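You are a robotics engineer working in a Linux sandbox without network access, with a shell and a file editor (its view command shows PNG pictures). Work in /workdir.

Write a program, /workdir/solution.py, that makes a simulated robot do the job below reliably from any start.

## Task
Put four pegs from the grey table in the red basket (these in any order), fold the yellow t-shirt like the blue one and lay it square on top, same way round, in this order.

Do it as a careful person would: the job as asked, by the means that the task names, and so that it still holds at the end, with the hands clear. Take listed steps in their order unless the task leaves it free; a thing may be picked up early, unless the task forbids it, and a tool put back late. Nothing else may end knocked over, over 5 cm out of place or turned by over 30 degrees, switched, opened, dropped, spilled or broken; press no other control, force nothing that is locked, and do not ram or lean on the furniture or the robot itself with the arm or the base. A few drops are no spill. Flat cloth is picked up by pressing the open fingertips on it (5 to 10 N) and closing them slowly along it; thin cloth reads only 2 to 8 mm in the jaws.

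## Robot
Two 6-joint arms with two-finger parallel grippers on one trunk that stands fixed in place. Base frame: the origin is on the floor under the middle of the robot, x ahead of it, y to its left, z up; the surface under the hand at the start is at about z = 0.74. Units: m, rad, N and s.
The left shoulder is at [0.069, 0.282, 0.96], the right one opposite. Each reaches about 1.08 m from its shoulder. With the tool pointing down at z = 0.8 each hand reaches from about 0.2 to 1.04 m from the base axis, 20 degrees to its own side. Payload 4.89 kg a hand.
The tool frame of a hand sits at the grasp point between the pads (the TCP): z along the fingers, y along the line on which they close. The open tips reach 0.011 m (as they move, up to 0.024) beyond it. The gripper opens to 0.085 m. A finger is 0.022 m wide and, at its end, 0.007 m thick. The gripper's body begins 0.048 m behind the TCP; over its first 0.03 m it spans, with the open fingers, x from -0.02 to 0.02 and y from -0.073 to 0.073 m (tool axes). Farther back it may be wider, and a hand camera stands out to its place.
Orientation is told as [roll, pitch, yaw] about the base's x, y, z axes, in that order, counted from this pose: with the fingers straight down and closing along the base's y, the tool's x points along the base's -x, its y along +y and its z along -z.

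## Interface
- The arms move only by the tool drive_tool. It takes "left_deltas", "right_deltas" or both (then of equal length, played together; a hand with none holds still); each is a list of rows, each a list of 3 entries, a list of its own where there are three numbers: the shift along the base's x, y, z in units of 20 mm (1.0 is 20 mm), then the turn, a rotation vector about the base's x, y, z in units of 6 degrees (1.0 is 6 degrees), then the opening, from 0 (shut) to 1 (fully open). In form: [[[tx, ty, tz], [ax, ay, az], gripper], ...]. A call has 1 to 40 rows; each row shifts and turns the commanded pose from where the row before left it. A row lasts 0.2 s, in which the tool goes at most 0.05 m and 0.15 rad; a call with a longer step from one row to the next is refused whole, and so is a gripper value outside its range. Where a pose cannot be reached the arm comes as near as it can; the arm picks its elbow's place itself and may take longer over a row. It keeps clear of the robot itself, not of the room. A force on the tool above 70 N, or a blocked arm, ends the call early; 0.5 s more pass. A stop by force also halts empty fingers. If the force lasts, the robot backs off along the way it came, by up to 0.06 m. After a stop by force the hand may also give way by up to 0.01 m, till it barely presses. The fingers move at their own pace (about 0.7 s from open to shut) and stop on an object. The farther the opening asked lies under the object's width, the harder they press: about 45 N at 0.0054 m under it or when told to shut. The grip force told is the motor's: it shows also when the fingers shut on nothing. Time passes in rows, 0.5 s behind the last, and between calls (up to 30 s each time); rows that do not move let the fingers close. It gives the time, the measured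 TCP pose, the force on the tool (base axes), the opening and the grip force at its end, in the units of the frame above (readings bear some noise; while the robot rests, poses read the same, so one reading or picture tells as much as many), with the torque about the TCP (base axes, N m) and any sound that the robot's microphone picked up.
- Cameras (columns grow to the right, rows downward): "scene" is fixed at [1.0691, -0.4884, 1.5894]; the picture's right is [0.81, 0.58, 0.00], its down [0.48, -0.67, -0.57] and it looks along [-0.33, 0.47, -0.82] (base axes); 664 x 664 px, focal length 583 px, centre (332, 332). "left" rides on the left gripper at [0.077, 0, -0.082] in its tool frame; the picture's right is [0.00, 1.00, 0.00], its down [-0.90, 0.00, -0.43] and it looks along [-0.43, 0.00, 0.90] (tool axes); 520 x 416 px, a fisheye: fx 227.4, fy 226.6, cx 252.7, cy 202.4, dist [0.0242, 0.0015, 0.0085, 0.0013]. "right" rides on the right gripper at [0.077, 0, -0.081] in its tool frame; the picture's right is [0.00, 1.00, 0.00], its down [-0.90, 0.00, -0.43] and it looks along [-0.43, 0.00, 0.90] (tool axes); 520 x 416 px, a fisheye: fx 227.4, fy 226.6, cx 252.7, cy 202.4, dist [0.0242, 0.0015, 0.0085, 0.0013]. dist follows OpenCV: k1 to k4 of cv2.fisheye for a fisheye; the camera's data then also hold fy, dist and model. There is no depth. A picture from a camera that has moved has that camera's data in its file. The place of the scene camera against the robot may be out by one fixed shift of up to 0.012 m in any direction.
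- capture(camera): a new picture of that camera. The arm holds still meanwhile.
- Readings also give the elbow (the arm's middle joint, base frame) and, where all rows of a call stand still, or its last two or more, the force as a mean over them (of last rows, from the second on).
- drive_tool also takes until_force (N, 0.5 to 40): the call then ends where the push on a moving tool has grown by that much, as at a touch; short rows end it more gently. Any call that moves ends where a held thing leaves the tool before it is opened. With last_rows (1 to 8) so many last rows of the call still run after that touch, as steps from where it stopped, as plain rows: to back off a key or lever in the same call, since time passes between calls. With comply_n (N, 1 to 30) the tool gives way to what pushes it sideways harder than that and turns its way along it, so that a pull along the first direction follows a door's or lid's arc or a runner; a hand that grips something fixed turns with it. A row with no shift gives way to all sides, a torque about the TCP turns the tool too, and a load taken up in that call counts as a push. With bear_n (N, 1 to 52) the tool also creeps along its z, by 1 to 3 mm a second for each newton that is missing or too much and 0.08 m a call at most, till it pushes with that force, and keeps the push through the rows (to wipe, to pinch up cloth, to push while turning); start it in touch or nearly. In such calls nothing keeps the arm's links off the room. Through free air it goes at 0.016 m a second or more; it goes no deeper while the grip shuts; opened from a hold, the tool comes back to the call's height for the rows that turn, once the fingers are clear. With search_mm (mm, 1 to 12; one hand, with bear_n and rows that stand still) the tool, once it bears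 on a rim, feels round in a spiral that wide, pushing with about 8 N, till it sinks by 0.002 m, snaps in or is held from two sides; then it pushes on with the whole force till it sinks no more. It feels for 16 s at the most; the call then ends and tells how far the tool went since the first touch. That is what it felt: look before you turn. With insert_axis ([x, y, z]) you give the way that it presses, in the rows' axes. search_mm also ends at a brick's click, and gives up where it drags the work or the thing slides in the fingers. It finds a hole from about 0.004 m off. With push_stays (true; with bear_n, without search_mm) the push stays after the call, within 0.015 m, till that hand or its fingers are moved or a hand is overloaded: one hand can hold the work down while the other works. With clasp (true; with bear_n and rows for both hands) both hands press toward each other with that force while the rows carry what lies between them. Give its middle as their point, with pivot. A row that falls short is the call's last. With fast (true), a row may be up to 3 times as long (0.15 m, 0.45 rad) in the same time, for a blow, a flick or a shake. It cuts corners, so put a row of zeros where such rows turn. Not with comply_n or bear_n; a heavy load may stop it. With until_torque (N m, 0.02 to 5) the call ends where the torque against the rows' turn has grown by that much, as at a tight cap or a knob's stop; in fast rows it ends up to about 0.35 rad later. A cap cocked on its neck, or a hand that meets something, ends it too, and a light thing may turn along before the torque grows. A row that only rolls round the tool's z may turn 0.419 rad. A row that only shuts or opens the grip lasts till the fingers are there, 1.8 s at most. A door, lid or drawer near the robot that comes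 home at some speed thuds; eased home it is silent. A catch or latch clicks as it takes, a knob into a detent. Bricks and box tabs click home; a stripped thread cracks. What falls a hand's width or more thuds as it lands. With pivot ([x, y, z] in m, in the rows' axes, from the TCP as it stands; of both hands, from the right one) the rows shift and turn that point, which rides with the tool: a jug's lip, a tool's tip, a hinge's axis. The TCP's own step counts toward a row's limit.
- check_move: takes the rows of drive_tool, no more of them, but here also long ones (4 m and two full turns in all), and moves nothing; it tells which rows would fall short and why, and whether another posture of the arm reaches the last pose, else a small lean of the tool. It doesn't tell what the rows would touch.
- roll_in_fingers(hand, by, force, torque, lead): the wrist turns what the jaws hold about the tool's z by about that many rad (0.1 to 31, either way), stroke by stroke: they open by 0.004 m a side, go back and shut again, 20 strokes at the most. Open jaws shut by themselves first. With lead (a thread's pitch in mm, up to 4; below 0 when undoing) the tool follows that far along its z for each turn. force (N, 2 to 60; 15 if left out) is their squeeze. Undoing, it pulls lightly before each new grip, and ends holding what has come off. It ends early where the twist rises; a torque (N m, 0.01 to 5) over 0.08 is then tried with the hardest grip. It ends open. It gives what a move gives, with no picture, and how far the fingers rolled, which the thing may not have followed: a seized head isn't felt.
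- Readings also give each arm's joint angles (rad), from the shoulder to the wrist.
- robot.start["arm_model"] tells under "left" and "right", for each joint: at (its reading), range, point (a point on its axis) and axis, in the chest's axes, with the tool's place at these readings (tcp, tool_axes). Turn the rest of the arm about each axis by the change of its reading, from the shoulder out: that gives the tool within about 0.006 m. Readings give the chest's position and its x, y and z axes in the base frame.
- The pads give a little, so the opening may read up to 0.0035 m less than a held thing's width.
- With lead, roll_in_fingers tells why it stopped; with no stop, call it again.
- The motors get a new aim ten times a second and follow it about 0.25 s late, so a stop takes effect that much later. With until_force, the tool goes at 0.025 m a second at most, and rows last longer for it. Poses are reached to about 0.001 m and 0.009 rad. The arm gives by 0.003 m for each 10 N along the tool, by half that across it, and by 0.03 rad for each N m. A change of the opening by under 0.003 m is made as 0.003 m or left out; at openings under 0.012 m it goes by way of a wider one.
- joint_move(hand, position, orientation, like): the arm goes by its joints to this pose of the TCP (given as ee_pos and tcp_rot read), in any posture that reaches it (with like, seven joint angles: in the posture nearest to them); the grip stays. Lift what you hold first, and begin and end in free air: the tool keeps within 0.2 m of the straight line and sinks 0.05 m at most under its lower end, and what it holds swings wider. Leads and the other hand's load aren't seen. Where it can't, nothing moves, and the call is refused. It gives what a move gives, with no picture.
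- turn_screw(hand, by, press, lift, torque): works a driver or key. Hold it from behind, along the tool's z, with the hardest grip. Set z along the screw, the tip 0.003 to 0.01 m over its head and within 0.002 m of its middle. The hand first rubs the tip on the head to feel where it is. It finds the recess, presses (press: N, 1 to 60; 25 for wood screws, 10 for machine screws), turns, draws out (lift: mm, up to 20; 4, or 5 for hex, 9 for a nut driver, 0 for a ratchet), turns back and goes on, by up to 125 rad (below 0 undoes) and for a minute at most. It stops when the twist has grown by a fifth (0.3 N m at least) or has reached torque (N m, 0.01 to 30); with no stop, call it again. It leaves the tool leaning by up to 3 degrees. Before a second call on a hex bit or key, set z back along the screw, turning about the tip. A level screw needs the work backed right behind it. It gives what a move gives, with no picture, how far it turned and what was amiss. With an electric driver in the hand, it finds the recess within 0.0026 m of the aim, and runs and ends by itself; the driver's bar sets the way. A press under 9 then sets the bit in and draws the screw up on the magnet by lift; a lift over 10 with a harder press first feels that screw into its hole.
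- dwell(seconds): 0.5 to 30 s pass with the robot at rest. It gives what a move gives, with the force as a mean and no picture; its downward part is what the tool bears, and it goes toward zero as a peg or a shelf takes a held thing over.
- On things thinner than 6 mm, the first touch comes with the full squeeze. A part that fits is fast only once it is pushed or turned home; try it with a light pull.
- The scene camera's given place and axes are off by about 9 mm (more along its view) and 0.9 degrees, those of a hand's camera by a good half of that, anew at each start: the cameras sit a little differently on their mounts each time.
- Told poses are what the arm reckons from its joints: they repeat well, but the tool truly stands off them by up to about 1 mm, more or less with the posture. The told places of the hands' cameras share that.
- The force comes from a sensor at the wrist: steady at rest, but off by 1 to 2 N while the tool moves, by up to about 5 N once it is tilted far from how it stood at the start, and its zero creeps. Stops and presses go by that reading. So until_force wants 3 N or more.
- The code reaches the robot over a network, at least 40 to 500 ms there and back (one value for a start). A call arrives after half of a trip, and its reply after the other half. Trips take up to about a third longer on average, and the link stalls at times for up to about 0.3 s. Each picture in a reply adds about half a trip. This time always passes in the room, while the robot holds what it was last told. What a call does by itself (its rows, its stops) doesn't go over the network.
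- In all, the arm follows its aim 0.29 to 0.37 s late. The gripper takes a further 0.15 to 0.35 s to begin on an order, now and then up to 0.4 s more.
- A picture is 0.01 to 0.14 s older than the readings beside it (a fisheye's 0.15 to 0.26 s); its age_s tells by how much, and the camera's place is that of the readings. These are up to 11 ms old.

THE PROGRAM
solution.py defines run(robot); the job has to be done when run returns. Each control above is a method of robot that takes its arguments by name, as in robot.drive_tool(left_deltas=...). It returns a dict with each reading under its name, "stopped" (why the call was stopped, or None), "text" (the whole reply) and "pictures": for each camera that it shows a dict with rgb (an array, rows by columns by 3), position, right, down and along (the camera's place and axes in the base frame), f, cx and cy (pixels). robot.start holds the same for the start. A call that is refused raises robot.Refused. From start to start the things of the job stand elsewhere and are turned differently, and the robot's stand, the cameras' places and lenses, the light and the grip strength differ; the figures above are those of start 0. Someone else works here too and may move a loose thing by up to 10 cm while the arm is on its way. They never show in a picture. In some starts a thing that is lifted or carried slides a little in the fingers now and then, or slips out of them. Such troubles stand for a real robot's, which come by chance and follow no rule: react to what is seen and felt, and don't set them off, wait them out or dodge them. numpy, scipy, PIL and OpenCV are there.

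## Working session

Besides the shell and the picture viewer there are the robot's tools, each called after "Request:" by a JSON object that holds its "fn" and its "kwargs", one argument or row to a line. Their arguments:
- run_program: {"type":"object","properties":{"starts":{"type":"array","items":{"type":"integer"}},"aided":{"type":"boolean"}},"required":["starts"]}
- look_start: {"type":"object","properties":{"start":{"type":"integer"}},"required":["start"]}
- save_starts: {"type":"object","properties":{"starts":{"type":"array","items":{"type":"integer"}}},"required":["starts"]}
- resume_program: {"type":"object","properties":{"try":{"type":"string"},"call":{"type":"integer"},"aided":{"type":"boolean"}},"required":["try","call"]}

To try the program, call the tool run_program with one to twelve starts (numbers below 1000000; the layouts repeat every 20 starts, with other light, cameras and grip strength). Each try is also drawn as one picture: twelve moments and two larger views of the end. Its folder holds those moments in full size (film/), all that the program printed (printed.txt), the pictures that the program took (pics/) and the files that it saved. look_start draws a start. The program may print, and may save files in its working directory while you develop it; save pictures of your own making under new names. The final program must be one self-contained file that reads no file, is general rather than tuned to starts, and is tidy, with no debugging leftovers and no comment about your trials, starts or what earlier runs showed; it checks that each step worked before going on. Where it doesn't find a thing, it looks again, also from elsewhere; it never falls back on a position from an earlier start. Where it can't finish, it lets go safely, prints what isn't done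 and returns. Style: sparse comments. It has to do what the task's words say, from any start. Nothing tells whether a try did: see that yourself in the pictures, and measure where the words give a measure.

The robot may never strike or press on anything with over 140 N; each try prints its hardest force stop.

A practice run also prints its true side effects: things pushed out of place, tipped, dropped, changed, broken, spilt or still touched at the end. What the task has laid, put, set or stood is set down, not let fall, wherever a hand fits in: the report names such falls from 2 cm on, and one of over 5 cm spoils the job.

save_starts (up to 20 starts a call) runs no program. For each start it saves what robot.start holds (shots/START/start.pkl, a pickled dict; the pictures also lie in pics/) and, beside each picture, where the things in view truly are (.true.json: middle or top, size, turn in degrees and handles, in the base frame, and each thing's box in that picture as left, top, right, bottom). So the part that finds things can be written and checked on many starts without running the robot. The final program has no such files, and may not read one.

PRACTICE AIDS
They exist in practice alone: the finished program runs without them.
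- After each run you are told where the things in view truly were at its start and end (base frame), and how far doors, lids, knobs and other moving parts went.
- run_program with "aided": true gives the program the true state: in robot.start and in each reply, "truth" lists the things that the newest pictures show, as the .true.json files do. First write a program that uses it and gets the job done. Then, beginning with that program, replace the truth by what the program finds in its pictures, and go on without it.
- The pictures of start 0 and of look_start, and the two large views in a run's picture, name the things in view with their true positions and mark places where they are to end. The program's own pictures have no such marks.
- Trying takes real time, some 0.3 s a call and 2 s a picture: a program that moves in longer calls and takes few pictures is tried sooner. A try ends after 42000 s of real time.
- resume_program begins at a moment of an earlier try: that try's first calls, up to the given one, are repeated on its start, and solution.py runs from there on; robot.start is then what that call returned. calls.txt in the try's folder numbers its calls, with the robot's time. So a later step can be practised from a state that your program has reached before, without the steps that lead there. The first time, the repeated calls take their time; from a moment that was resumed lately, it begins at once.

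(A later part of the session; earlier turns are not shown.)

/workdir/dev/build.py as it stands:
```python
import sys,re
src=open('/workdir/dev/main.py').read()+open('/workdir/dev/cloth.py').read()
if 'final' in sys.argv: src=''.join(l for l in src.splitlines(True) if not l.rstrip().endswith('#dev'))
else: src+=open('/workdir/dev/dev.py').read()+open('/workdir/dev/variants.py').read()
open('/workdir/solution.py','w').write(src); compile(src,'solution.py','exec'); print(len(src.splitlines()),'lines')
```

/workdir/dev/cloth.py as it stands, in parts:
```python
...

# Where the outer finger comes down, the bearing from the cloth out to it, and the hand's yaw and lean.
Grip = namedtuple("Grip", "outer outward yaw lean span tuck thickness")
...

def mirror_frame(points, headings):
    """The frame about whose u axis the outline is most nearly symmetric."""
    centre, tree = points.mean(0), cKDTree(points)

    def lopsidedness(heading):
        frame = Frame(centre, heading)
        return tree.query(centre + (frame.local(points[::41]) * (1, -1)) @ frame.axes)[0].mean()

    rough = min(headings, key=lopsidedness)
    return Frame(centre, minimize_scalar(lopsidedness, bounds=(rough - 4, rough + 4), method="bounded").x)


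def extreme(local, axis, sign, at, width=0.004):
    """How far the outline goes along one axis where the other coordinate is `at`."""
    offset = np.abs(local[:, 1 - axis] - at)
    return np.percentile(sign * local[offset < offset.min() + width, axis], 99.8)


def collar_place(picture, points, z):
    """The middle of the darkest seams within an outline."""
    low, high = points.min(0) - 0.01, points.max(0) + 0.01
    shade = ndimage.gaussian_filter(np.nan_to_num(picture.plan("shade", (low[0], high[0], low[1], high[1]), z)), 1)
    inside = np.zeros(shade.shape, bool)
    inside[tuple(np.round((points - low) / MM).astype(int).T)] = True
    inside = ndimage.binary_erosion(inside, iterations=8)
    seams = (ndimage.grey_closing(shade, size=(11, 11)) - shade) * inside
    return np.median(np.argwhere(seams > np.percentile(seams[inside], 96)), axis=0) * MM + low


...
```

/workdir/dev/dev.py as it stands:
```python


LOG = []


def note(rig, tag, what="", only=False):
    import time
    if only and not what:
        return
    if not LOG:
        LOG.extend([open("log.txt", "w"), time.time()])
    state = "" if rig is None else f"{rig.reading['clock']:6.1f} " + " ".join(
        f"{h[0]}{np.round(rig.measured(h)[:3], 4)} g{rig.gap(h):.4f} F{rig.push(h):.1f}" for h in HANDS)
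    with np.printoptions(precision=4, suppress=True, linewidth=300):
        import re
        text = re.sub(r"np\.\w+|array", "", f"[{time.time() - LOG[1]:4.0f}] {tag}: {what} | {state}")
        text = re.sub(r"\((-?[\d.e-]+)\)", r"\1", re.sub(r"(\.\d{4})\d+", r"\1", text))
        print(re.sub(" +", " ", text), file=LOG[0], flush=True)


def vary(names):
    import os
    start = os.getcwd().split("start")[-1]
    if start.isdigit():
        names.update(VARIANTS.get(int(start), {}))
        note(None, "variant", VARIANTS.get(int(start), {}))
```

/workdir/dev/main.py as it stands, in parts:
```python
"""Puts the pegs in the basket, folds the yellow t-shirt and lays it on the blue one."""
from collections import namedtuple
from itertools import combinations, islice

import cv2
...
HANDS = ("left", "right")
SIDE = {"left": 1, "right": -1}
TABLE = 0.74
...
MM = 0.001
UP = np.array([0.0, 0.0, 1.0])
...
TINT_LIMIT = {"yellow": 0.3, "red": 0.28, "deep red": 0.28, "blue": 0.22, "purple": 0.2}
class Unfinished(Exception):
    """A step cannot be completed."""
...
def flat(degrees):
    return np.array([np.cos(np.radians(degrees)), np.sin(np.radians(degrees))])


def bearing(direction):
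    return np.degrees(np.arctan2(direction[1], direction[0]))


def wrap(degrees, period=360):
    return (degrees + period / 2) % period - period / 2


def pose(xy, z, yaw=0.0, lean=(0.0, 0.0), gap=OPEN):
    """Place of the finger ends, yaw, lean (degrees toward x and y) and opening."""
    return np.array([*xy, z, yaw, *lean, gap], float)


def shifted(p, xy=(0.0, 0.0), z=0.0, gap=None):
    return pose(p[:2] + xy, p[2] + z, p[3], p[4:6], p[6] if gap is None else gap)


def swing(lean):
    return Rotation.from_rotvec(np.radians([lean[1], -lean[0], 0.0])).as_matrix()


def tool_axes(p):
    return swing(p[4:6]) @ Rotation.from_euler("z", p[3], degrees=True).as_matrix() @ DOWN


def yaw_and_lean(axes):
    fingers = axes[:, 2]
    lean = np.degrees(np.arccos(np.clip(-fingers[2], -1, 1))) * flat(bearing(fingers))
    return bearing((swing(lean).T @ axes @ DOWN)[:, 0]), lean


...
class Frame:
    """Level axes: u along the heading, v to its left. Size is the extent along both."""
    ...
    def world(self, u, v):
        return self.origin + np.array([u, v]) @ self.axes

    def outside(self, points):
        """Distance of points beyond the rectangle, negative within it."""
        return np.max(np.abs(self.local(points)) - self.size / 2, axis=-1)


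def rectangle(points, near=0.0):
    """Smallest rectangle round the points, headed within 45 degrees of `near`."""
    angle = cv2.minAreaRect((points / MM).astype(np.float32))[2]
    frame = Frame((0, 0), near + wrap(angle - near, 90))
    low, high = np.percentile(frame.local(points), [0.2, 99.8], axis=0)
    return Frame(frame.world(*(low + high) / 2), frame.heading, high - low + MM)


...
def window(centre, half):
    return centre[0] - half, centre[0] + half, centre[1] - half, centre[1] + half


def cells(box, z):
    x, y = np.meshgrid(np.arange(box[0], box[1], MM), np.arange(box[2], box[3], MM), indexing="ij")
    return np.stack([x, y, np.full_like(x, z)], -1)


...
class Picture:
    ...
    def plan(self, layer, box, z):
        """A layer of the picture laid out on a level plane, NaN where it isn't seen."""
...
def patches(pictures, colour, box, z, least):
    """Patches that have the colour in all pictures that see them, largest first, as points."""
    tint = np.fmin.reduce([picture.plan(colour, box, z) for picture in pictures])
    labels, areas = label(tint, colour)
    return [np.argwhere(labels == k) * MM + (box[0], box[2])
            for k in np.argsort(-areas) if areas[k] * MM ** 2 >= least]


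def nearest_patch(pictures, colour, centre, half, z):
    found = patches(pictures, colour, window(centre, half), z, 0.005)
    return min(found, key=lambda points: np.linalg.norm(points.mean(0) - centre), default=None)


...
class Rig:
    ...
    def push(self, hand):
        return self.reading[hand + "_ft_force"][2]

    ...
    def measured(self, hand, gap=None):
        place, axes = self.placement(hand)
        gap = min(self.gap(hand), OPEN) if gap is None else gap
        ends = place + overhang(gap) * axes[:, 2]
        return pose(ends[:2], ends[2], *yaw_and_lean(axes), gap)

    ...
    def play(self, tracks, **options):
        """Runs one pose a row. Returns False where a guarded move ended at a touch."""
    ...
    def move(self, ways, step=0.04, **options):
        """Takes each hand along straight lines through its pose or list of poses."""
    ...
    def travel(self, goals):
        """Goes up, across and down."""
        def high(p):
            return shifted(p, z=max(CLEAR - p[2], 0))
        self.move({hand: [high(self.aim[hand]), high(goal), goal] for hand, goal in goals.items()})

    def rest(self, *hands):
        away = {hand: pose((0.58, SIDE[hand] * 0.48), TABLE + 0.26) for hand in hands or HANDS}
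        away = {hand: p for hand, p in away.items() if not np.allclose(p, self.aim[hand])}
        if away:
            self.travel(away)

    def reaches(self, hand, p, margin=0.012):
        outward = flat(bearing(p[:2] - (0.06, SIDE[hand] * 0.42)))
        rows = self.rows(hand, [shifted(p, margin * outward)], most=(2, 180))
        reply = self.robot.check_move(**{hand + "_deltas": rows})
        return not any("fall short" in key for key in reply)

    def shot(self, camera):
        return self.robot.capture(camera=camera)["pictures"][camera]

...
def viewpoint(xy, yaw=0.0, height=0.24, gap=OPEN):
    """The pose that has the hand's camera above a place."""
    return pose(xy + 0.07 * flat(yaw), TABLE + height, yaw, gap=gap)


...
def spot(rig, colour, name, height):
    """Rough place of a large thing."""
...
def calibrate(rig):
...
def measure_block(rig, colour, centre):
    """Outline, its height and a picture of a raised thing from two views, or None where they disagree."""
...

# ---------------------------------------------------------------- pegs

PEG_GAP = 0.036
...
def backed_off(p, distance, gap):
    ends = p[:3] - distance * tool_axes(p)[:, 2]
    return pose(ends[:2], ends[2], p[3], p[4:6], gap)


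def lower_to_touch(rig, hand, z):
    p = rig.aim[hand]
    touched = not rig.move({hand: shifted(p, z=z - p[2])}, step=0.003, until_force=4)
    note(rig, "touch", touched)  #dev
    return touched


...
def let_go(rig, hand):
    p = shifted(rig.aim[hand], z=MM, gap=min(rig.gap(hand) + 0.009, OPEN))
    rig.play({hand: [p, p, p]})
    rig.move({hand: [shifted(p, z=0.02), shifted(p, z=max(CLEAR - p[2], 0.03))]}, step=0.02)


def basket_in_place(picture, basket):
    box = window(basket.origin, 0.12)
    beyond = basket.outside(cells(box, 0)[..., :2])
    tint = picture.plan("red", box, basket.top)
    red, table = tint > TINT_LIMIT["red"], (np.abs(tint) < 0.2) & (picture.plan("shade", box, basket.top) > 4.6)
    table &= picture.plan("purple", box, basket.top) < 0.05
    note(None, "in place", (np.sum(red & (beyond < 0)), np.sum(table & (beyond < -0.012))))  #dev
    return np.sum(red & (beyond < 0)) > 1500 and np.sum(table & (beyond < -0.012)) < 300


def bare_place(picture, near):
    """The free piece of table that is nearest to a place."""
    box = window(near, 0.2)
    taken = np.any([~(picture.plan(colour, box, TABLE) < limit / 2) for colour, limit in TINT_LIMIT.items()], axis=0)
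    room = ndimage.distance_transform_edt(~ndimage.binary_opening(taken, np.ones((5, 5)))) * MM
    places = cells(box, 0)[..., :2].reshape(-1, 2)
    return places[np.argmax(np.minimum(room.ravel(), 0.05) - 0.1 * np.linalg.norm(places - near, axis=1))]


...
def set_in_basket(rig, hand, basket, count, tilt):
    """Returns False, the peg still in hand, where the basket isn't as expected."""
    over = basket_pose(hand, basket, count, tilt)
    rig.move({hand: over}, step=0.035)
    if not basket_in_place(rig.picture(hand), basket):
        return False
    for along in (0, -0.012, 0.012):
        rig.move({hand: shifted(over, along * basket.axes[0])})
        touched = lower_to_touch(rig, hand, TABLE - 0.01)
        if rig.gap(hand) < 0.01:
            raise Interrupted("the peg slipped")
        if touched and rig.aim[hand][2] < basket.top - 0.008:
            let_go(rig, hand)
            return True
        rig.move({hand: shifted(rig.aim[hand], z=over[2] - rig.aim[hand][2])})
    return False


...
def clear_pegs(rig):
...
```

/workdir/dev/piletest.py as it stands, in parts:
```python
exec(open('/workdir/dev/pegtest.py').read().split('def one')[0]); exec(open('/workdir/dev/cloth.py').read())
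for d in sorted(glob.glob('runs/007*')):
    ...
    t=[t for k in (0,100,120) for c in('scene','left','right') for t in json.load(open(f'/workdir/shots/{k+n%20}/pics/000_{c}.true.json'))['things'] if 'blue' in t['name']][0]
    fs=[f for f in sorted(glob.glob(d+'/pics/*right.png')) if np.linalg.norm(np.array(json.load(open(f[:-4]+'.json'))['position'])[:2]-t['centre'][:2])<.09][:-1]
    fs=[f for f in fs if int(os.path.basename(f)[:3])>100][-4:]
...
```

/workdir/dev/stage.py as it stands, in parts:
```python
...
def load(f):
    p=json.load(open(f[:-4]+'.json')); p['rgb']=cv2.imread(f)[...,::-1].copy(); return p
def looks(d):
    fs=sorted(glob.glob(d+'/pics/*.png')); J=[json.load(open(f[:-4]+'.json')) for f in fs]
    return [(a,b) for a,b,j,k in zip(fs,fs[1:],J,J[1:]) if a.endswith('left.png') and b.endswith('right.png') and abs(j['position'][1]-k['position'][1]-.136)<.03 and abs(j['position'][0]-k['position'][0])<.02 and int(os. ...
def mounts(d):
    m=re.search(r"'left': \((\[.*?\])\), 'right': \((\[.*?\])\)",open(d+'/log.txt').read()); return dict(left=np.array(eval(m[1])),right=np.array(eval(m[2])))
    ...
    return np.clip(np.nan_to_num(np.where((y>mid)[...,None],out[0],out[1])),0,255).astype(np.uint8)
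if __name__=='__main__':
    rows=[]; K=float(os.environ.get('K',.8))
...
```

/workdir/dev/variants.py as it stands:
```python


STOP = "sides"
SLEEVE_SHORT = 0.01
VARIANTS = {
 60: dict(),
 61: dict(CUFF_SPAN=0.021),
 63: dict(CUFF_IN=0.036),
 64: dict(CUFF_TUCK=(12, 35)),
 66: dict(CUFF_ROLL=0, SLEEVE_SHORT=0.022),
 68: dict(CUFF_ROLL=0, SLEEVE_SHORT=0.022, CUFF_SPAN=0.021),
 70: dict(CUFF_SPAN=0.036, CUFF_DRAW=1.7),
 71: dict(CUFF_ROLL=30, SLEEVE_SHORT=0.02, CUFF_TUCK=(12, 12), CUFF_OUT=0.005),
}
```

```bash
cd /workdir && python3 - <<'E'
import re
src=open('dev/cloth_011.py').read()
head=src[:src.index('# Where the outer finger')]
mid=src[src.index('def mirror_frame'):src.index('def collar_place')]
open('dev/cloth.py','w').write(head+'''# Where the outer finger comes down, the bearing from the cloth out to it, the hand's yaw and lean,
# its opening, its outward lean when open and when shut, and whether the outer finger scoops under.
Grip = namedtuple("Grip", "outer outward yaw lean span tuck scoop")

# Released cloth unrolls past the fingers, so it is let go this far short of where it belongs.
HEM_SHORT, COLLAR_SHORT, FOLD_SHORT = -0.002, 0.012, -0.003
CUFF_SHORT = {1: 0.022, -1: 0.014}
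CUFF_HEIGHT = {1: 0.016, -1: 0.019}  # the second sleeve lies on the first
LEEWAY = 0.015
CUFF_SPAN, CUFF_TUCK, COLLAR_DROP, COLLAR_PITCH, CARRY_SPAN, CARRY_UP, NUDGE = 0.021, (8, 22), 0.03, 35, 0.045, 0.019, 0


'''+mid+'''def rim(points):
    return points[cKDTree(points).query(points, k=5)[0][:, -1] > 1.2 * MM]


def follow(shirt, before, after, side):
    """The t-shirt's frame after it has slid, judged by the edge on the side that was left alone."""
    edge, tree = shirt.local(rim(before)), cKDTree(rim(after))
    edge = edge[side * edge[:, 1] > 0.055][::3]
    corners = [points[np.argmax(shirt.local(points) @ (-1, side * 0.5))] for points in (before, after)]

    def moved(change):
        return Frame(shirt.origin + change[:2] * MM, shirt.heading + change[2])

    fit = least_squares(lambda change: tree.query(moved(change).origin + edge @ moved(change).axes)[0] / MM,
                        [*(corners[1] - corners[0]) / MM, 0], loss="cauchy", diff_step=None)
    return moved(fit.x)


def spine(points, heading):
    """The frame along the middle of the folded strip."""
    frame = Frame(points.mean(0), heading)
    local = frame.local(points)
    hem, neck = (frame.world(u, (extreme(local, 1, 1, u, 0.02) - extreme(local, 1, -1, u, 0.02)) / 2)
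                 for u in (local[:, 0].min() + 0.04, local[:, 0].max() - 0.06))
    return Frame((hem + neck) / 2, bearing(neck - hem))


def collar_place(picture, points, z):
    """The middle of the darkest seams within an outline."""
    low, high = points.min(0) - 0.01, points.max(0) + 0.01
    shade = ndimage.gaussian_filter(np.nan_to_num(picture.plan("shade", (low[0], high[0], low[1], high[1]), z)), 1)
    inside = np.zeros(shade.shape, bool)
    inside[tuple(np.round((points - low) / MM).astype(int).T)] = True
    inside = ndimage.binary_erosion(inside, iterations=8)
    seams = (ndimage.grey_closing(shade, size=(11, 11)) - shade) * inside
    return np.median(np.argwhere(seams > np.percentile(seams[inside], 96)), axis=0) * MM + low


def folded_frame(points, picture, z):
    """A folded t-shirt's frame, squared to its sides and its fold and headed toward its collar."""
    frame = rectangle(points, bearing(collar_place(picture, points, z) - points.mean(0)))
    local, places = frame.local(points), np.linspace(-0.05, 0.05, 9)
    edges = (1, 1), (1, -1), (0, -1)
    slopes = [(2 * axis - 1) * sign * np.polyfit(places, [extreme(local, axis, sign, at) for at in places], 1)[0]
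              for axis, sign in edges]
    frame = Frame(frame.origin, frame.heading + np.degrees(np.mean(slopes)))
    local = frame.local(points)
    left, right, fold = (np.mean([extreme(local, axis, sign, at) for at in places]) for axis, sign in edges)
    top = np.percentile(local[:, 0], 99.5)
    note(None, "bundle", (frame.world((top - fold) / 2, (left - right) / 2), frame.heading, np.degrees(slopes), top + fold, left + right, frame.local(collar_place(picture, points, z))))  #dev
    return Frame(frame.world((top - fold) / 2, (left - right) / 2), frame.heading, (top + fold, left + right))


def find_pile(rig):
    for _ in range(3):
        block = measure_block(rig, "blue", spot(rig, "blue", "blue t-shirt", 0.03))
        if block:
            points, z, picture = block
            pile = folded_frame(points, picture, z)
            return Frame(pile.origin, pile.heading, pile.size, z + 0.009)  # its rounded rim shows lower than its top
    raise Unfinished("the pile could not be measured")


def look_at_shirt(rig, centre, height):
    """The t-shirt's outline as points, seen by both hands from above, and one of the pictures."""
    for _ in range(3):
        rig.travel({hand: viewpoint(centre + (0, 0.075 * s), 90 * s) for hand, s in SIDE.items()})
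        pictures = [rig.picture(hand) for hand in HANDS]
        found = patches(pictures, "yellow", window(centre, 0.33), TABLE + height, 0.01)
        if found and np.linalg.norm(found[0].mean(0) - centre) < 0.06:
            return found[0], pictures[0]
        centre = found[0].mean(0) if found else spot(rig, "yellow", "yellow t-shirt", height)
    raise Unfinished("the yellow t-shirt could not be measured")


def holding(rig, hands):
    return all(rig.gap(hand) > MM for hand in hands)


def pinch(rig, grips, lift=0.004):
    """Presses open fingers on the cloth and shuts them, the inner one standing still."""
    level = {hand: TABLE + (0 if grip.scoop else 0.0015) for hand, grip in grips.items()}

    def at(hand, opening, up=0.0):
        grip, out = grips[hand], flat(grips[hand].outward)
        gap, tuck = opening * grip.span, np.interp(opening, (0, 1), grip.tuck[::-1])
        up += grip.scoop * (max(gap, 0.006) + 0.007) * np.sin(np.radians(tuck))
        p = pose(grip.outer - grip.span * np.cos(np.radians(grip.tuck[0])) * out, level[hand] + up,
                 grip.yaw, grip.lean - tuck * out, gap)
        axes = tool_axes(p)
        p[:3] += axes[:, 1] * np.sign(axes[:2, 1] @ out) * max(gap, 0.004) / 2 + UP * 0.011 * abs(axes[2, 0])
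        return p

    if not all(rig.reaches(hand, at(hand, 1), margin=0) for hand in grips):
        raise Unfinished("the t-shirt is out of reach")
    rig.travel({hand: backed_off(at(hand, 1, 0.02), 0.04, grip.span) for hand, grip in grips.items()})
    idle = {hand: rig.push(hand) for hand in grips}
    rig.play({hand: [at(hand, 1, up) for up in (0.028, 0.014, 0.006, 0.002, 0, 0)] for hand in grips})
    for _ in range(6):
        missing = {hand: 7 - (rig.push(hand) - idle[hand]) for hand in grips}
        note(rig, "press", {hand: round(level[hand] - TABLE, 4) for hand in grips})  #dev
        if all(abs(force) < 2.5 for force in missing.values()):
            break
        for hand in grips:
            level[hand] -= np.clip(missing[hand] * 0.0003, -0.004, 0.004)
        rig.play({hand: [at(hand, 1)] for hand in grips})
    openings = np.linspace(1, 0, max(int(max(grip.span for grip in grips.values()) / 0.005), 6) + 1)[1:]
    rig.play({hand: [*(at(hand, opening) for opening in openings), at(hand, 0), at(hand, 0, 0.002), at(hand, 0, lift)]
              for hand in grips})
    note(rig, "pinched", {hand: rig.reading[hand + "_grasp_force"] for hand in grips})  #dev


def arch(rig, ends, rows):
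    """Carries the pinched cloth along an arch to the end poses."""
    phase = np.linspace(0, np.pi, rows + 1)[1:]
    tracks = {}
    for hand, end in ends.items():
        start = rig.aim[hand]
        track = np.linspace(start, end, rows + 1)[1:]
        track[:, :3] = start[:3] + np.outer((1 - np.cos(phase)) / 2, (end - start)[:3])
        track[:, 2] += 0.4 * np.linalg.norm((end - start)[:2]) * np.sin(phase)
        tracks[hand] = list(track)
    rig.play(tracks)
    note(rig, "turned")  #dev


def release(rig, onward, gap):
    """Opens and draws each hand off the edge of the cloth in its onward direction."""
    path = ((0.5, 0), (1, 0), (1.5, 0), (2, 0), (8, 2), (18, 8), (24, 25), (26, 50), (26, 80))
    rig.play({hand: [shifted(rig.aim[hand], ahead * MM * way, up * MM, gap) for ahead, up in path]
              for hand, way in onward.items()})


def turn_over(rig, grips, landing, rows):
    """Pinches a flap and turns it over to the poses that `landing` gives for the pinched places.

    Where a hand misses or loses the flap, it is laid back and let go, and False is returned.
    """
    pinched = None
    with suppress(Interrupted):
        pinch(rig, grips)
        if holding(rig, grips):
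            pinched = {hand: shifted(rig.aim[hand], z=0.006) for hand in grips}
            arch(rig, {hand: landing(hand, rig.measured(hand)[:2]) for hand in grips}, rows)
            if holding(rig, grips):
                return True
    note(rig, "odd MISSED")  #dev
    if pinched:
        arch(rig, pinched, rows)
    release(rig, {hand: flat(grip.outward) for hand, grip in grips.items()}, 0.028)
    return False


def side_grips(shirt, points, side, half):
    """Grips on the hem's corner and on the cuff of one side, or None for one that is folded in."""
    local, heading, hem_grip, cuff_grip = shirt.local(points), shirt.heading, None, None
    hem, neck = np.percentile(local[:, 0], [0.3, 99.9])
    note(None, "side", (side, shirt.origin, heading, hem, neck, [round(extreme(local, 1, side, u), 3) for u in hem + np.array([0.02, 0.08, 0.14, 0.2, 0.25, 0.3])]))  #dev
    width = extreme(local, 1, side, hem + 0.019)
    if width > half + 0.025:
        hem_grip = Grip(shirt.world(hem + 0.019, side * (width + MM)), heading + 90 * side,
                        heading, 5 * flat(heading), 0.032, (5, 5), False)
    upper = local[local[:, 0] > (hem + neck) / 2]
    corner, width = upper[np.argmax(side * upper[:, 1])] * (1, side)
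    if width > half + 0.025:
        places = corner - np.linspace(0.012, 0.05, 6)
        cuff = np.polyfit(places, [extreme(local, 1, side, u, MM) for u in places], 1)
        yaw = heading + side * np.clip(np.degrees(np.arctan(cuff[0])), 0, 40)
        cuff_grip = Grip(shirt.world(corner - 0.025, side * (np.polyval(cuff, corner - 0.025) + 0.003)),
                         yaw + 90 * side, yaw, np.zeros(2), CUFF_SPAN, CUFF_TUCK, True)
    return hem_grip, cuff_grip


def fold_side(rig, shirt, points, side, half):
    """Folds in what lies beyond the line `half` from the middle. Returns the new frame and outline."""
    cuff_hand, hem_hand = HANDS if side > 0 else HANDS[::-1]

    def landing(hand, held):
        u, v = shirt.local(held)
        if hand == hem_hand:
            return pose(shirt.world(u, side * (2 * half + HEM_SHORT) - v), TABLE + 0.016, shirt.heading, 45 * out, 0)
        yaw = 2 * shirt.heading - grips[hand].yaw
        return pose(shirt.world(u, side * (2 * half + CUFF_SHORT[side] + 0.012) - v), TABLE + 0.045, yaw, 19 * flat(yaw), 0)

    for attempt in range(4):
        grips = {hand: grip for hand, grip in zip((hem_hand, cuff_hand), side_grips(shirt, points, side, half)) if grip}
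        if not grips:
            return shirt, points
        if attempt == 3:
            break
        centre, out = points.mean(0), side * shirt.axes[1]
        aside = {hand: pose(centre + (-0.17, 0.37 * s), TABLE + 0.2) for hand, s in SIDE.items()}
        rig.travel({hand: pose(centre + (0, 0.17 * s), TABLE + 0.2) if hand in grips else aside[hand]
                    for hand, s in SIDE.items()})
        turned = turn_over(rig, grips, landing, 11)
        if turned and hem_hand in grips:
            release(rig, {hem_hand: -out}, 0.024)
        rig.move({hem_hand: aside[hem_hand]})
        if turned and cuff_hand in grips:
            over = rig.aim[cuff_hand]
            with suppress(Interrupted):
                rig.move({cuff_hand: shifted(over, -0.012 * out, TABLE + CUFF_HEIGHT[side] - over[2])}, step=0.01)
            release(rig, {cuff_hand: -1.4 * flat(over[3] + 90 * side)}, 0.028)
        rig.move({cuff_hand: pose(centre + (-0.03, 0.17 * side), TABLE + 0.18)})
        before, points = points, look_at_shirt(rig, centre, 0.005)[0]
        shirt = follow(shirt, before, points, -side)
    raise Unfinished("a side of the t-shirt would not stay folded")


def fold_in_half(rig, points, heading):
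    """Brings the shoulders down to the hem. Returns the bundle's frame."""
    length = np.ptp(points @ flat(heading))

    def landing(hand, held):
        u, v = strip.local(held)
        axes = swing(COLLAR_PITCH * strip.axes[0]) @ tool_axes(rig.aim[hand])
        return pose(strip.world(hem + neck - u + COLLAR_SHORT, v), TABLE + COLLAR_DROP, *yaw_and_lean(axes), 0)

    for _ in range(3):
        strip, grips = spine(points, heading), {}
        local = strip.local(points)
        hem, neck = np.percentile(local[:, 0], [0.3, 99.95])
        note(rig, "half", (strip.origin, strip.heading, strip.origin[0] + hem, strip.origin[0] + neck, [(round(extreme(local, 1, 1, u), 3), round(extreme(local, 1, -1, u), 3)) for u in np.linspace(hem + 0.02, neck - 0.04, 5)]))  #dev
        for hand, s in SIDE.items():
            v, yaw = s * (extreme(local, 1, s, neck - 0.05, 0.015) - 0.012), strip.heading - 60 * s
            grips[hand] = Grip(strip.world(extreme(local, 0, 1, v) + 0.006, v), yaw + 90 * s,
                               yaw, 27 * flat(yaw), 0.034, (5, 5), False)
        rig.travel({hand: pose(points.mean(0) + (0, 0.15 * s), TABLE + 0.2, -20 * s) for hand, s in SIDE.items()})
        if turn_over(rig, grips, landing, 16):
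            release(rig, dict.fromkeys(HANDS, -strip.axes[0]), 0.025)
        centre = strip.world(hem + length / 4, 0)
        rig.move({hand: pose(centre + (0, 0.16 * s), TABLE + 0.2, -20 * s) for hand, s in SIDE.items()})
        points, picture = look_at_shirt(rig, centre, 0.012)
        if np.ptp(points @ flat(heading)) < 0.65 * length:
            return folded_frame(points, picture, TABLE + 0.012)
    raise Unfinished("the t-shirt would not stay folded in half")


def fold_shirt(rig, pile):
    points = look_at_shirt(rig, spot(rig, "yellow", "yellow t-shirt", 0), 0.003)[0]
    shirt = mirror_frame(points, range(-90, 90, 6))
    local = shirt.local(points)
    if local[np.argmax(np.abs(local[:, 1])), 0] < 0:
        shirt = Frame(shirt.origin, shirt.heading + 180)
    for side in (1, -1):
        shirt, points = fold_side(rig, shirt, points, side, pile.size[1] / 2 + MM)
    return fold_in_half(rig, points, shirt.heading)


def slide(rig, bundle, shift, turn):
    """Presses the open fingers on the folded t-shirt, and shifts and turns it where it lies."""
    yaw = (bundle.heading + 90) % 180 - 180 * (turn > 90)
    rig.travel({"right": pose(bundle.origin, bundle.top + 0.04, yaw)})
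    if lower_to_touch(rig, "right", bundle.top - 0.01):
        rig.move({"right": pose(bundle.origin + shift, rig.aim["right"][2], yaw + turn)}, step=0.01)
    note(rig, "swivelled", (yaw, turn))  #dev
    rig.move({"right": [shifted(rig.aim["right"], z=0.02), shifted(rig.aim["right"], z=0.1)]}, step=0.02)


def carry(rig, bundle, pile, wary):
    """Lifts the bundle by its fold and drapes it over the pile, collar first.

    Where a hand loses it, or the pile is no longer there, it is laid back and False is returned.
    """
    def hold(frame, hand, u, up, pitch):
        yaw = frame.heading - 90 * SIDE[hand]
        return pose(frame.world(u, held[hand][1]), frame.top + up, yaw, splay[hand] * flat(yaw) + pitch * frame.axes[0], 0)

    splay, grips = {"left": 25, "right": 11}, {}  # the hands lean apart
    for hand, s in SIDE.items():
        yaw = bundle.heading - 90 * s
        grips[hand] = Grip(bundle.world(-bundle.size[0] / 2 - 0.005, 0.048 * s), bundle.heading + 180,
                           yaw, splay[hand] * flat(yaw), CARRY_SPAN, (7, 45), True)
    rig.travel({hand: pose(bundle.world(-0.06, 0.15 * s), TABLE + 0.18, grips[hand].yaw) for hand, s in SIDE.items()})
    target, edge = bundle, pile.size[0] / 2
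    with suppress(Interrupted):
        pinch(rig, grips, lift=0.012)
    if holding(rig, HANDS) and all(rig.aim[hand][6] == 0 for hand in HANDS):
        held = {hand: bundle.local(rig.measured(hand)[:2]) for hand in HANDS}
        fold = np.mean([u for u, v in held.values()])
        with suppress(Interrupted):
            rig.move({hand: [*(hold(bundle, hand, fold + ahead, up, 45) for ahead, up in ((0.015, 0.08), (0.07, 0.15), (0.13, 0.21))),
                             hold(pile, hand, edge + 0.01, 0.17, 45)] for hand in HANDS}, step=0.027)
            note(rig, "hanging")  #dev
            if holding(rig, HANDS) and (in_place(rig.picture("right"), pile, "blue") or not wary):
                target = pile
        end = fold + FOLD_SHORT
        path = ((edge + 0.01, 0.17), (edge + 0.012, 0.115), (edge - 0.04, 0.11),
                (end + 0.042, 0.075), (end + 0.008, 0.04), (end, CARRY_UP))
        with suppress(Interrupted):
            rig.move({hand: [hold(target, hand, u, up, 45) for u, up in path] for hand in HANDS}, step=0.025)
        note(rig, "laid")  #dev
    release(rig, dict.fromkeys(HANDS, -target.axes[0]), 0.036)
    rig.move({hand: shifted(rig.aim[hand], 0.08 * s * target.axes[1], 0.05) for hand, s in SIDE.items()})
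    return target is pile


def lay_on_pile(rig, bundle, pile):
    """Turns the bundle the pile's way round on the table and lays it on top. Returns the pile."""
    for attempt in range(5):
        turn = wrap(pile.heading - bundle.heading + 60) - 60
        if abs(turn) > 25:
            slide(rig, bundle, (0.02, 0), turn + 6 * np.sign(turn))
        elif carry(rig, bundle, pile, wary=attempt < 0):
            return pile
        pile = find_pile(rig)
        points, picture = look_at_shirt(rig, bundle.origin, 0.012)
        bundle = folded_frame(points, picture, TABLE + 0.012)
        if np.any(np.abs(bundle.size - pile.size) > 0.06):
            raise Unfinished("the folded t-shirt came apart")
    raise Unfinished("the folded t-shirt could not be carried to the pile")


def square_up(rig, pile):
    """Checks how the t-shirt lies on the pile and slides it where it is off."""
    rig.rest("left")
    for attempt in range(3):
        rig.travel({"right": viewpoint(pile.origin, height=0.28)})
        picture, z = rig.picture("right"), pile.top + 0.012
        points = nearest_patch([picture], "yellow", pile.origin, 0.25, z)
        if points is None:
            raise Unfinished("the t-shirt is not on the pile")
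        shirt = folded_frame(points, picture, z)
        low, high = np.percentile(pile.local(points), [0.1, 99.9], axis=0)
        beyond, turn = np.r_[-low, high] - np.tile(pile.size / 2, 2), wrap(pile.heading - shirt.heading)
        note(rig, "RESULT", (beyond, pile.local(shirt.origin), shirt.size, -turn, len(points) * MM ** 2 / (high - low).prod()))  #dev
        if np.abs(beyond).max() < LEEWAY + 0.004 and abs(turn) < 6 and not (NUDGE and attempt == 0):
            return
        off = (low + high) / 2 @ pile.axes
        if attempt == 2 or abs(turn) > 45 or (np.linalg.norm(off) < 0.005 and abs(turn) < 3 and not NUDGE):
            break
        slide(rig, Frame(shirt.origin, shirt.heading, top=pile.top), -off * (1 + 0.006 / np.linalg.norm(off)), 1.5 * turn)
    raise Unfinished("the t-shirt lies on the pile, but not neatly")


# ---------------------------------------------------------------- the job

def stand_down(rig):
    """Sets down whatever is held and takes the hands away."""
    laden = [hand for hand in HANDS if rig.aim[hand][6] == 0 and holding(rig, [hand])]
    if laden:
        drop = max(rig.aim[hand][2] for hand in laden) - TABLE + 0.01
        rig.move({hand: shifted(rig.aim[hand], z=-drop) for hand in laden}, step=0.003, until_force=4)
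    for hand in laden:
        let_go(rig, hand)
    rig.rest()


def run(robot):
    vary(globals())  #dev
    rig = Rig(robot)
    to_do = ["putting the pegs in the basket", "folding the yellow t-shirt", "laying it square on the blue one"]
    try:
        calibrate(rig)
        if PEGS:  #dev
         pass  #dev
        clear_pegs(rig)
        to_do.pop(0)
        pile = find_pile(rig)
        bundle = fold_shirt(rig, pile)
        to_do.pop(0)
        square_up(rig, lay_on_pile(rig, bundle, pile))
    except (Unfinished, robot.Refused) as trouble:
        print(f"Not done: {'; '.join(to_do)} ({trouble}).")
    side_view(rig)  #dev
    with suppress(Unfinished, robot.Refused):
        stand_down(rig)
'''.replace('''        if PEGS:  #dev
         pass  #dev
''',''))
m=open('dev/main.py').read()
m=m.replace('from collections import namedtuple\n','from collections import namedtuple\nfrom contextlib import suppress\n')
old=m[m.index('def basket_in_place'):m.index('def bare_place')]
m=m.replace(old,'')
new='''def in_place(picture, block, colour):
    """Whether a picture shows the thing's colour, and no bare table, where it was measured."""
    box = window(block.origin, 0.12)
    beyond = block.outside(cells(box, 0)[..., :2])
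    tints = {name: picture.plan(name, box, block.top) for name in ("red", "blue", "yellow", "purple", "shade")}
    table = (np.abs(tints["red"]) < 0.2) & (tints["shade"] > 4.6) & (tints["purple"] < 0.05)
    table &= (tints["blue"] < 0.1) & (tints["yellow"] < 0.2)
    note(None, "in place", (colour, np.sum((tints[colour] > TINT_LIMIT[colour]) & (beyond < 0)), np.sum(table & (beyond < -0.012))))  #dev
    return np.sum((tints[colour] > TINT_LIMIT[colour]) & (beyond < 0)) > 1500 and np.sum(table & (beyond < -0.012)) < 300


# ---------------------------------------------------------------- pegs
'''
m=m.replace('# ---------------------------------------------------------------- pegs\n',new).replace('basket_in_place(rig.picture(hand), basket)','in_place(rig.picture(hand), basket, "red")')
open('dev/main.py','w').write(m)
open('dev/dev.py','a').write('''

def side_view(rig):
    rig.travel({"left": pose((0.72, -0.08), 0.88, 0, (0, -55)), "right": pose((0.6, -0.6), 1.0)})
    rig.shot("left")
''')
open('dev/variants.py','w').write('\n\nVARIANTS = {}\n')
E
python3 dev/build.py && python3 dev/sim.py 100 variant=1 | tail -30; grep -v -E "press|touch|peg|picked" /tmp/start1/log.txt | cut -c1-200 | tail -32
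```

```text
1032 lines
{'left': array([-0.0035,  0.0009,  0.0023,  0.0027, -0.0048,  0.0054]), 'right': array([ 0.0021,  0.0021,  0.0022,  0.0055,  0.0112, -0.0031]), 'scene': array([ 0.0003,  0.0105, -0.008 ,  0.0033, -0.0069, -0.0002])}
  grab peg off [-0.0005 -0.0001] 0.1
  peg left at [0.741 0.271 0.749] -86
  grab peg off [-0.0002  0.0002] -0.5
  peg left at [0.709 0.269 0.749] -86
  grab peg off [-0.0005 -0.0001] 0.1
  peg left at [0.737 0.271 0.749] 93
  grab peg off [-0.0017 -0.0007] 0.1
  peg left at [0.713 0.269 0.749] 96
  cloth [(array([0.647, 0.058, 0.742]), array([0.647, 0.007, 0.756]))]
  cloth [(array([0.872, 0.139, 0.744]), array([ 0.87 , -0.053,  0.756]))]
  cloth [(array([ 0.642, -0.158,  0.742]), array([ 0.642, -0.104,  0.756]))]
  cloth [(array([ 0.873, -0.241,  0.744]), array([ 0.875, -0.043,  0.759]))]
!! call 130 t=252.0 n=10 reach L0.812 R0.782 clear 0.124 ('fing', 'fing') low 0.101 ('right', 'cam') at [0.966 0.02  0.801] [ 0.964 -0.121  0.801]
!! call 131 t=253.9 n=6 reach L0.816 R0.784 clear 0.089 ('fing', 'fing') low 0.046 ('right', 'cam') at [0.972 0.002 0.745] [ 0.97  -0.103  0.745]
!! call 132 t=256.4 n=9 reach L0.814 R0.781 clear 0.075 ('fing', 'fing') low 0.047 ('right', 'cam') at [ 0.958 -0.005  0.75 ] [ 0.957 -0.096  0.75 ]
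  cloth [(array([ 0.958, -0.005,  0.746]), array([ 0.656, -0.002,  0.77 ])), (array([ 0.957, -0.096,  0.746]), array([ 0.657, -0.094,  0.77 ]))]
  cloth [(array([ 0.65 , -0.002,  0.752]), array([ 0.658, -0.343,  0.8  ])), (array([ 0.65 , -0.097,  0.75 ]), array([ 0.66 , -0.439,  0.8  ]))]
Not done: laying it square on the blue one (the t-shirt lies on the pile, but not neatly).
clock 314.7 calls 153
[ 0] variant: {} | 
[ 1] calibrated: (0.0010, {'left': ([-0.0036, 0.0006, 0.0029, 0.0021, -0.0045, 0.0051]), 'right': ([ 0.002 , 0.0018, 0.0029, 0.005 , 0.0112, -0.0017])}) | 14.9 l[0.79 0.106 0.96 ] g0.0850 F0.0 r[ 0.79
[ 1] red: (([0.7253, 0.27 ]), ([0.7252, 0.27 ]), 3.9451, ([0.112 , 0.1416]), ([0.1118, 0.1417]), 0.7900) | 26.0 l[0.7955 0.2185 0.98 ] g0.0850 F0.0 r[ 0.58 -0.48 1. ] g0.0850 F0.0
[ 2] in place: ('red', 6933, 0) | 
[ 2] in place: ('red', 7000, 0) | 
[ 3] in place: ('red', 8716, 0) | 
[ 3] in place: ('red', 9883, 0) | 
[ 4] blue: (([ 0.7163, -0.39 ]), ([ 0.7163, -0.39 ]), 0.9548, ([0.1796, 0.1642]), ([0.1793, 0.1647]), 0.7720) | 178.8 l[0.58 0.48 1. ] g0.0850 F0.0 r[ 0.786 -0.438 0.98 ] g0.0850 F0.0
[ 4] bundle: (([ 0.7161, -0.39 ]), 1.0683, ([ 0.0503, 0.3923, -0.0784]), 0.1775, 0.1631, ([ 0.0616, -0.0051])) | 
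[ 4] side: (1, ([ 0.804, -0.05 ]), -0.5008, -0.1767, 0.1705, [0.136, 0.135, 0.136, 0.183, 0.213, 0.153]) | 
[ 4] pinched: {'right': 0.2, 'left': 0.2} | 197.2 l[0.8725 0.1388 0.7481] g0.0040 F0.0 r[0.6472 0.0581 0.7463] g0.0040 F6.0
[ 4] turned: | 200.1 l[ 0.8709 -0.0409 0.785 ] g0.0040 F0.0 r[0.6467 0.0078 0.756 ] g0.0040 F0.0
[ 5] side: (1, ([ 0.8036, -0.0516]), -0.6837, -0.1796, 0.1747, [0.073, 0.073, 0.074, 0.074, 0.073, 0.075]) | 
[ 5] side: (-1, ([ 0.8036, -0.0516]), -0.6837, -0.1796, 0.1747, [0.137, 0.137, 0.136, 0.18, 0.207, 0.167]) | 
[ 5] pinched: {'left': 0.2, 'right': 0.2} | 226.7 l[ 0.6417 -0.1581 0.7463] g0.0040 F6.0 r[ 0.8726 -0.2408 0.7481] g0.0040 F6.0
[ 5] turned: | 229.6 l[ 0.6424 -0.1044 0.756 ] g0.0040 F6.0 r[ 0.8748 -0.0553 0.785 ] g0.0040 F0.0
[ 5] side: (-1, ([ 0.7988, -0.0496]), -0.6737, -0.1798, 0.1843, [0.073, 0.072, 0.073, 0.073, 0.072, 0.073]) | 
[ 5] half: (([ 0.791 , -0.0488]), -0.4701, 0.6188, 0.9837, [(0.074, 0.073), (0.074, 0.074), (0.074, 0.074), (0.075, 0.073), (0.073, 0.074)]) | 244.4 l[0.8021 0.0532 0.98 ] g0.0850 F0.0 r[ 0.8021 -0.23
[ 6] pinched: {'left': 0.2, 'right': 0.2} | 256.4 l[ 0.9584 -0.0048 0.7503] g0.0040 F6.0 r[ 0.9569 -0.0961 0.7503] g0.0040 F6.0
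[ 6] turned: | 260.3 l[ 0.657 -0.0023 0.77 ] g0.0040 F0.0 r[ 0.657 -0.0936 0.77 ] g0.0040 F0.0
[ 6] bundle: (([ 0.704 , -0.0499]), -0.5302, ([ 0.3076, 0.1597, -0.9196]), 0.1843, 0.1470, ([0.005 , 0.0023])) | 
[ 6] pinched: {'left': 0.2, 'right': 0.2} | 284.0 l[ 0.6505 -0.0017 0.764 ] g0.0040 F0.0 r[ 0.6496 -0.0973 0.7617] g0.0040 F0.0
[ 6] hanging: | 289.5 l[ 0.8139 -0.3405 0.951 ] g0.0040 F0.0 r[ 0.8157 -0.436 0.951 ] g0.0040 F0.0
[ 6] in place: ('blue', 12973, 0) | 
[ 6] laid: | 293.1 l[ 0.6583 -0.3434 0.8 ] g0.0040 F0.0 r[ 0.66 -0.4389 0.8 ] g0.0040 F0.0
[ 6] bundle: (([ 0.7127, -0.39 ]), -179.0214, ([-0.1385, -0.0449, -0.4993]), 0.1816, 0.1463, ([0.01 , 0.0102])) | 
[ 6] RESULT: (([ 0.0081, -0.0078, -0.0009, -0.0077]), ([-0.0034, 0. ]), ([0.1817, 0.1464]), 179.9101, 0.9753) | 305.9 l[0.58 0.48 1. ] g0.0850 F0.0 r[ 0.7861 -0.39 1.02 ] g0.0850 F0.0
```

```bash
cd /workdir && cat > dev/followtest.py <<'E'
import sys; sys.argv=['x']
exec(open('/workdir/dev/stage.py').read().split("if __name__")[0])
exec(open('/workdir/dev/cloth.py').read())
def note(*a,**k): pass
import time
for d in sorted(glob.glob('/workdir/runs/010_start*')):
    L=looks(d); M=mounts(d); P=[[Picture(load(f),M[h]) for f,h in zip(pair,HANDS)] for pair in L]
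    O=[patches(p,'yellow',window((.8,-.05),.33),TABLE+z,.01)[0] for p,z in zip(P,(.003,.005,.005,.012,.012,.012))]
    s=mirror_frame(O[0],range(-90,90,6)); t=time.time(); s1=follow(s,O[0],O[1],-1); s2=follow(s1,O[1],O[2],1); t=time.time()-t
    s3=follow(s,O[0],np.round(O[1]+(.06,-.07),3),-1); sp=spine(O[2],s2.heading)
    out=[d[-2:],len(L),np.round((s1.origin-s.origin)*1e3,1),round(s1.heading-s.heading,1),np.round((s2.origin-s.origin)*1e3,1),round(s2.heading-s.heading,1),'spine',round(s2.local(sp.origin)[1]*1e3,1),round(sp.heading-s2.heading,1),'jump',np.round((s3.origin-s1.origin)*1e3),round(t,2)]
    for p,o in list(zip(P,O))[3:]:
        if np.ptp(o[:,0])<.25:
          for q in p:
            f=folded_frame(o,q,TABLE+.012); out+=['|',round(f.heading),np.round(f.local(collar_place(q,o,TABLE+.012))*1e3)]
    print(*out)
E
python3 dev/followtest.py
```

```text
40 4 [-1.2  2. ] 0.0 [-2.4  2.4] -0.8 spine 0.4 -0.0 jump [ 59. -70.] 0.35 | 179 [64.  3.] | 178 [ 63. -13.]
41 4 [-3.2  3.6] 0.5 [-3.9  3.9] 0.1 spine -3.5 0.1 jump [ 60. -70.] 0.34 | 90 [26. 25.] | -179 [ 27. -24.]
42 5 [-1.   5.2] 1.1 [-2.3  5.6] 0.1 spine -4.3 -0.8 jump [ 59. -70.] 0.36 | 178 [62. -2.] | 178 [ 62. -20.] | 7 [ 34. -32.] | 7 [46.  3.]
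43 5 [-2.2  3. ] -0.0 [-3.5  2.6] -0.3 spine -4.2 -1.5 jump [ 59. -70.] 0.36 | 178 [ 64. -19.] | 178 [ 63. -28.] | 7 [ 60. -23.] | 7 [ 61. -18.]
44 5 [1.5 5.1] 1.0 [1.8 5.1] 0.4 spine -2.2 -1.4 jump [ 58. -70.] 0.34 | 174 [67. -8.] | 174 [ 66. -12.] | 12 [ 50. -38.] | 12 [ 55. -10.]
45 5 [-2.4  0.5] 0.7 [-2.9  1.2] -0.4 spine -1.4 0.5 jump [ 60. -70.] 0.31 | -179 [53. -8.] | -179 [63. -5.] | 11 [ 45. -12.] | 11 [ 25. -10.]
46 5 [-1.9  0.4] 0.7 [-0.6 -1.2] -0.4 spine 0.8 0.6 jump [ 60. -70.] 0.34 | 180 [66.  6.] | 180 [ 61. -11.] | 10 [ 62. -17.] | 10 [61. -2.]
47 5 [-3.1  2.2] 0.4 [-5.   2.3] -0.3 spine 2.9 -0.4 jump [ 60. -70.] 0.34 | -1 [19. 11.] | 89 [18. -8.] | 15 [38.  0.] | 15 [34. -6.]
48 5 [-2.9  6.6] 0.4 [-4.5  6.3] -0.1 spine -4.7 -0.2 jump [ 61. -70.] 0.33 | -180 [53.  9.] | -180 [58. -2.] | 7 [58.  9.] | 7 [53. 15.]
56 5 [-1.7  2.4] -0.1 [-3.3  2.8] -0.6 spine 0.1 1.4 jump [ 60. -70.] 0.38 | -178 [67. 14.] | -178 [65. -2.] | 12 [56.  4.] | 12 [49. 14.]
```

```bash
cd /workdir && cat dev/piletest.py; cat > dev/collartest.py <<'E'
import sys; sys.argv=['x']
exec(open('/workdir/dev/stage.py').read().split("if __name__")[0])
exec(open('/workdir/dev/cloth.py').read())
def note(*a,**k): pass
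import pickle
cases=[]
if os.path.exists('/tmp/collar.pkl'): cases=pickle.load(open('/tmp/collar.pkl','rb'))
else:
  for d in sorted(glob.glob('/workdir/runs/010_start*')+glob.glob('/workdir/runs/00[67]_start*')):
    try: L=looks(d); M=mounts(d)
    except Exception as e: continue
    def add(name,q,o,z,h):
        low,high=o.min(0)-.01,o.max(0)+.01
        cases.append((d[-11:]+name,np.nan_to_num(q.plan('shade',(low[0],high[0],low[1],high[1]),z)),o,low,h))
    for k,pair in enumerate(L):
        if k<3 or '010' not in d: continue
        p=[Picture(load(f),M[h]) for f,h in zip(pair,HANDS)]; o=patches(p,'yellow',window((.8,-.05),.33),TABLE+.012,.01)[0]
        for q in p: add(f' look{k}',q,o,TABLE+.012,180 if k==3 else 0)
    for f in sorted(glob.glob(d+'/pics/*right.png')):
        j=json.load(open(f[:-4]+'.json')); x,y,z=j['position']
        if y<-.27 and .66<x<.78 and z>1.06 and abs(j['along'][1])<.1:
            q=Picture(load(f),M['right'])
            for col,zz in(('blue',.771),('yellow',.792)):
                o=nearest_patch([q],col,np.array([.717,-.37]),.17,zz)
                if o is not None and len(o)>20000 and np.linalg.norm(o.mean(0)-(.717,-.37))<.04: add(' '+col,q,o,zz,0)
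  pickle.dump(cases,open('/tmp/collar.pkl','wb'))
for size,sig,mode in((11,1,'mean'),(7,1,'mean'),(5,1,'mean'),(7,1,'p80'),(5,1,'p80'),(5,1,'p90'),(7,1,'p90'),(11,1,'p80'),(4,.8,'p80')):
    res=[]
    for name,shade,o,low,h in cases:
        sh=ndimage.gaussian_filter(shade,sig); seams=(ndimage.grey_closing(sh,size=(size,size))-sh)[tuple(np.round((o-low)/MM).astype(int).T)]
        inside=np.zeros(shade.shape,bool); ij=tuple(np.round((o-low)/MM).astype(int).T); inside[ij]=True; keep=ndimage.binary_erosion(inside,iterations=6)[ij]
        pts,seams=o[keep],seams[keep]
        if mode!='mean': seams=seams>np.percentile(seams,int(mode[1:]))
        r=rectangle(o,h); sc=[]
        for k in range(4):
            l=Frame(r.origin,r.heading+90*k).local(pts); sc.append(seams[(l[:,0]>l[:,0].max()-.04)&(abs(l[:,1])<.045)].mean())
        res.append((round(sc[0]/max(sc[1:]),2),round(sc[0]/sc[2],1),name))
    print(size,mode,len(res),'Y',sorted(r for r in res if 'blue' not in r[2])[:4],'B',sorted(r for r in res if 'blue' in r[2])[:2])
E
python3 dev/collartest.py | sed 's/np.float64//g; s/np.float32//g'
```

```text
exec(open('/workdir/dev/pegtest.py').read().split('def one')[0]); exec(open('/workdir/dev/cloth.py').read())
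for d in sorted(glob.glob('runs/007*')):
    n=int(d.split('start')[1]); L=open(d+'/log.txt').read()
    if 'blue' not in L: continue
    m=re.search(r"'left': \((\[.*?\])\), 'right': \((\[.*?\])\)",L); M=np.array(eval(m[2]))
    t=[t for k in (0,100,120) for c in('scene','left','right') for t in json.load(open(f'/workdir/shots/{k+n%20}/pics/000_{c}.true.json'))['things'] if 'blue' in t['name']][0]
    fs=[f for f in sorted(glob.glob(d+'/pics/*right.png')) if np.linalg.norm(np.array(json.load(open(f[:-4]+'.json'))['position'])[:2]-t['centre'][:2])<.09][:-1]
    fs=[f for f in fs if int(os.path.basename(f)[:3])>100][-4:]
    for a in (fs[:2],fs[2:]):
        pts=np.vstack([nearest_patch([Picture(load(f),M)],'blue',np.array(t['centre'][:2]),.17,.771) for f in a])
        g=bundle_frame(pts,rectangle(pts).heading); print(n,np.round(g.origin-t['centre'][:2],4),round(g.heading-t['yaw']-90,1),g.size.round(3),round(mirror_frame(pts,[rectangle(pts).heading]).heading-t['yaw']-90,1))
11 mean 157 Y [((1.0), (4.8), '010_start45 look4'), ((1.14), (7.7), '010_start45 look3'), ((1.15), (7.9), '010_start41 look3'), ((1.5), (11.4), '010_start41 look3')] B [((1.92), (2.8), '010_start41 blue'), ((1.95), (2.8), '010_start42 blue')]
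7 mean 157 Y [((0.69), (4.8), '010_start45 look3'), ((1.1), (5.7), '010_start41 look3'), ((1.33), (5.5), '010_start45 look4'), ((1.6), (5.0), '010_start47 look4')] B [((1.49), (2.4), '010_start41 blue'), ((1.52), (2.4), '010_start44 blue')]
5 mean 157 Y [((0.55), (3.1), '010_start45 look3'), ((1.3), (4.6), '010_start41 look3'), ((1.39), (4.9), '010_start47 look4'), ((1.48), (5.1), '010_start45 look4')] B [((1.27), (1.9), '010_start41 blue'), ((1.31), (2.1), '010_start41 blue')]
7 p80 157 Y [((1.52), (2.4), '010_start47 look3'), ((1.54), (5.2), '010_start41 look3'), ((1.57), (2.9), '007_start24 yellow'), ((1.62), (3.0), '007_start38 yellow')] B [((1.42), (2.4), '010_start44 blue'), ((1.44), (2.2), '010_start41 blue')]
5 p80 157 Y [((1.18), (1.7), '010_start44 look3'), ((1.23), (1.9), '010_start41 yellow'), ((1.24), (2.3), '010_start41 look3'), ((1.33), (1.6), '010_start47 look3')] B [((1.07), (1.6), '010_start44 blue'), ((1.11), (1.9), '010_start44 blue')]
5 p90 157 Y [((1.67), (4.2), '010_start44 look3'), ((1.74), (5.0), '007_start24 yellow'), ((1.79), (4.3), '007_start38 yellow'), ((1.83), (3.4), '010_start47 look3')] B [((1.49), (3.0), '010_start41 blue'), ((1.5), (3.6), '007_start27 blue')]
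7 p90 157 Y [((1.75), (inf), '010_start41 look3'), ((2.01), (3.4), '010_start47 look3'), ((2.16), (7.7), '007_start38 yellow'), ((2.25), (11.1), '010_start47 look4')] B [((2.34), (11.9), '007_start29 blue'), ((2.35), (6.0), '010_start41 blue')]
11 p80 157 Y [((1.69), (2.8), '007_start24 yellow'), ((1.71), (3.8), '007_start38 yellow'), ((1.76), (1.8), '010_start41 yellow'), ((1.76), (1.8), '010_start41 yellow')] B [((2.27), (3.4), '007_start27 blue'), ((2.36), (3.7), '010_start41 blue')]
4 p80 157 Y [((1.02), (1.6), '010_start41 yellow'), ((1.03), (1.4), '007_start29 yellow'), ((1.07), (1.3), '010_start56 look4'), ((1.07), (1.5), '010_start40 yellow')] B [((0.88), (1.2), '010_start44 blue'), ((0.97), (1.1), '010_start41 blue')]/workdir/dev/collartest.py:37: RuntimeWarning: divide by zero encountered in scalar divide
  res.append((round(sc[0]/max(sc[1:]),2),round(sc[0]/sc[2],1),name))
```

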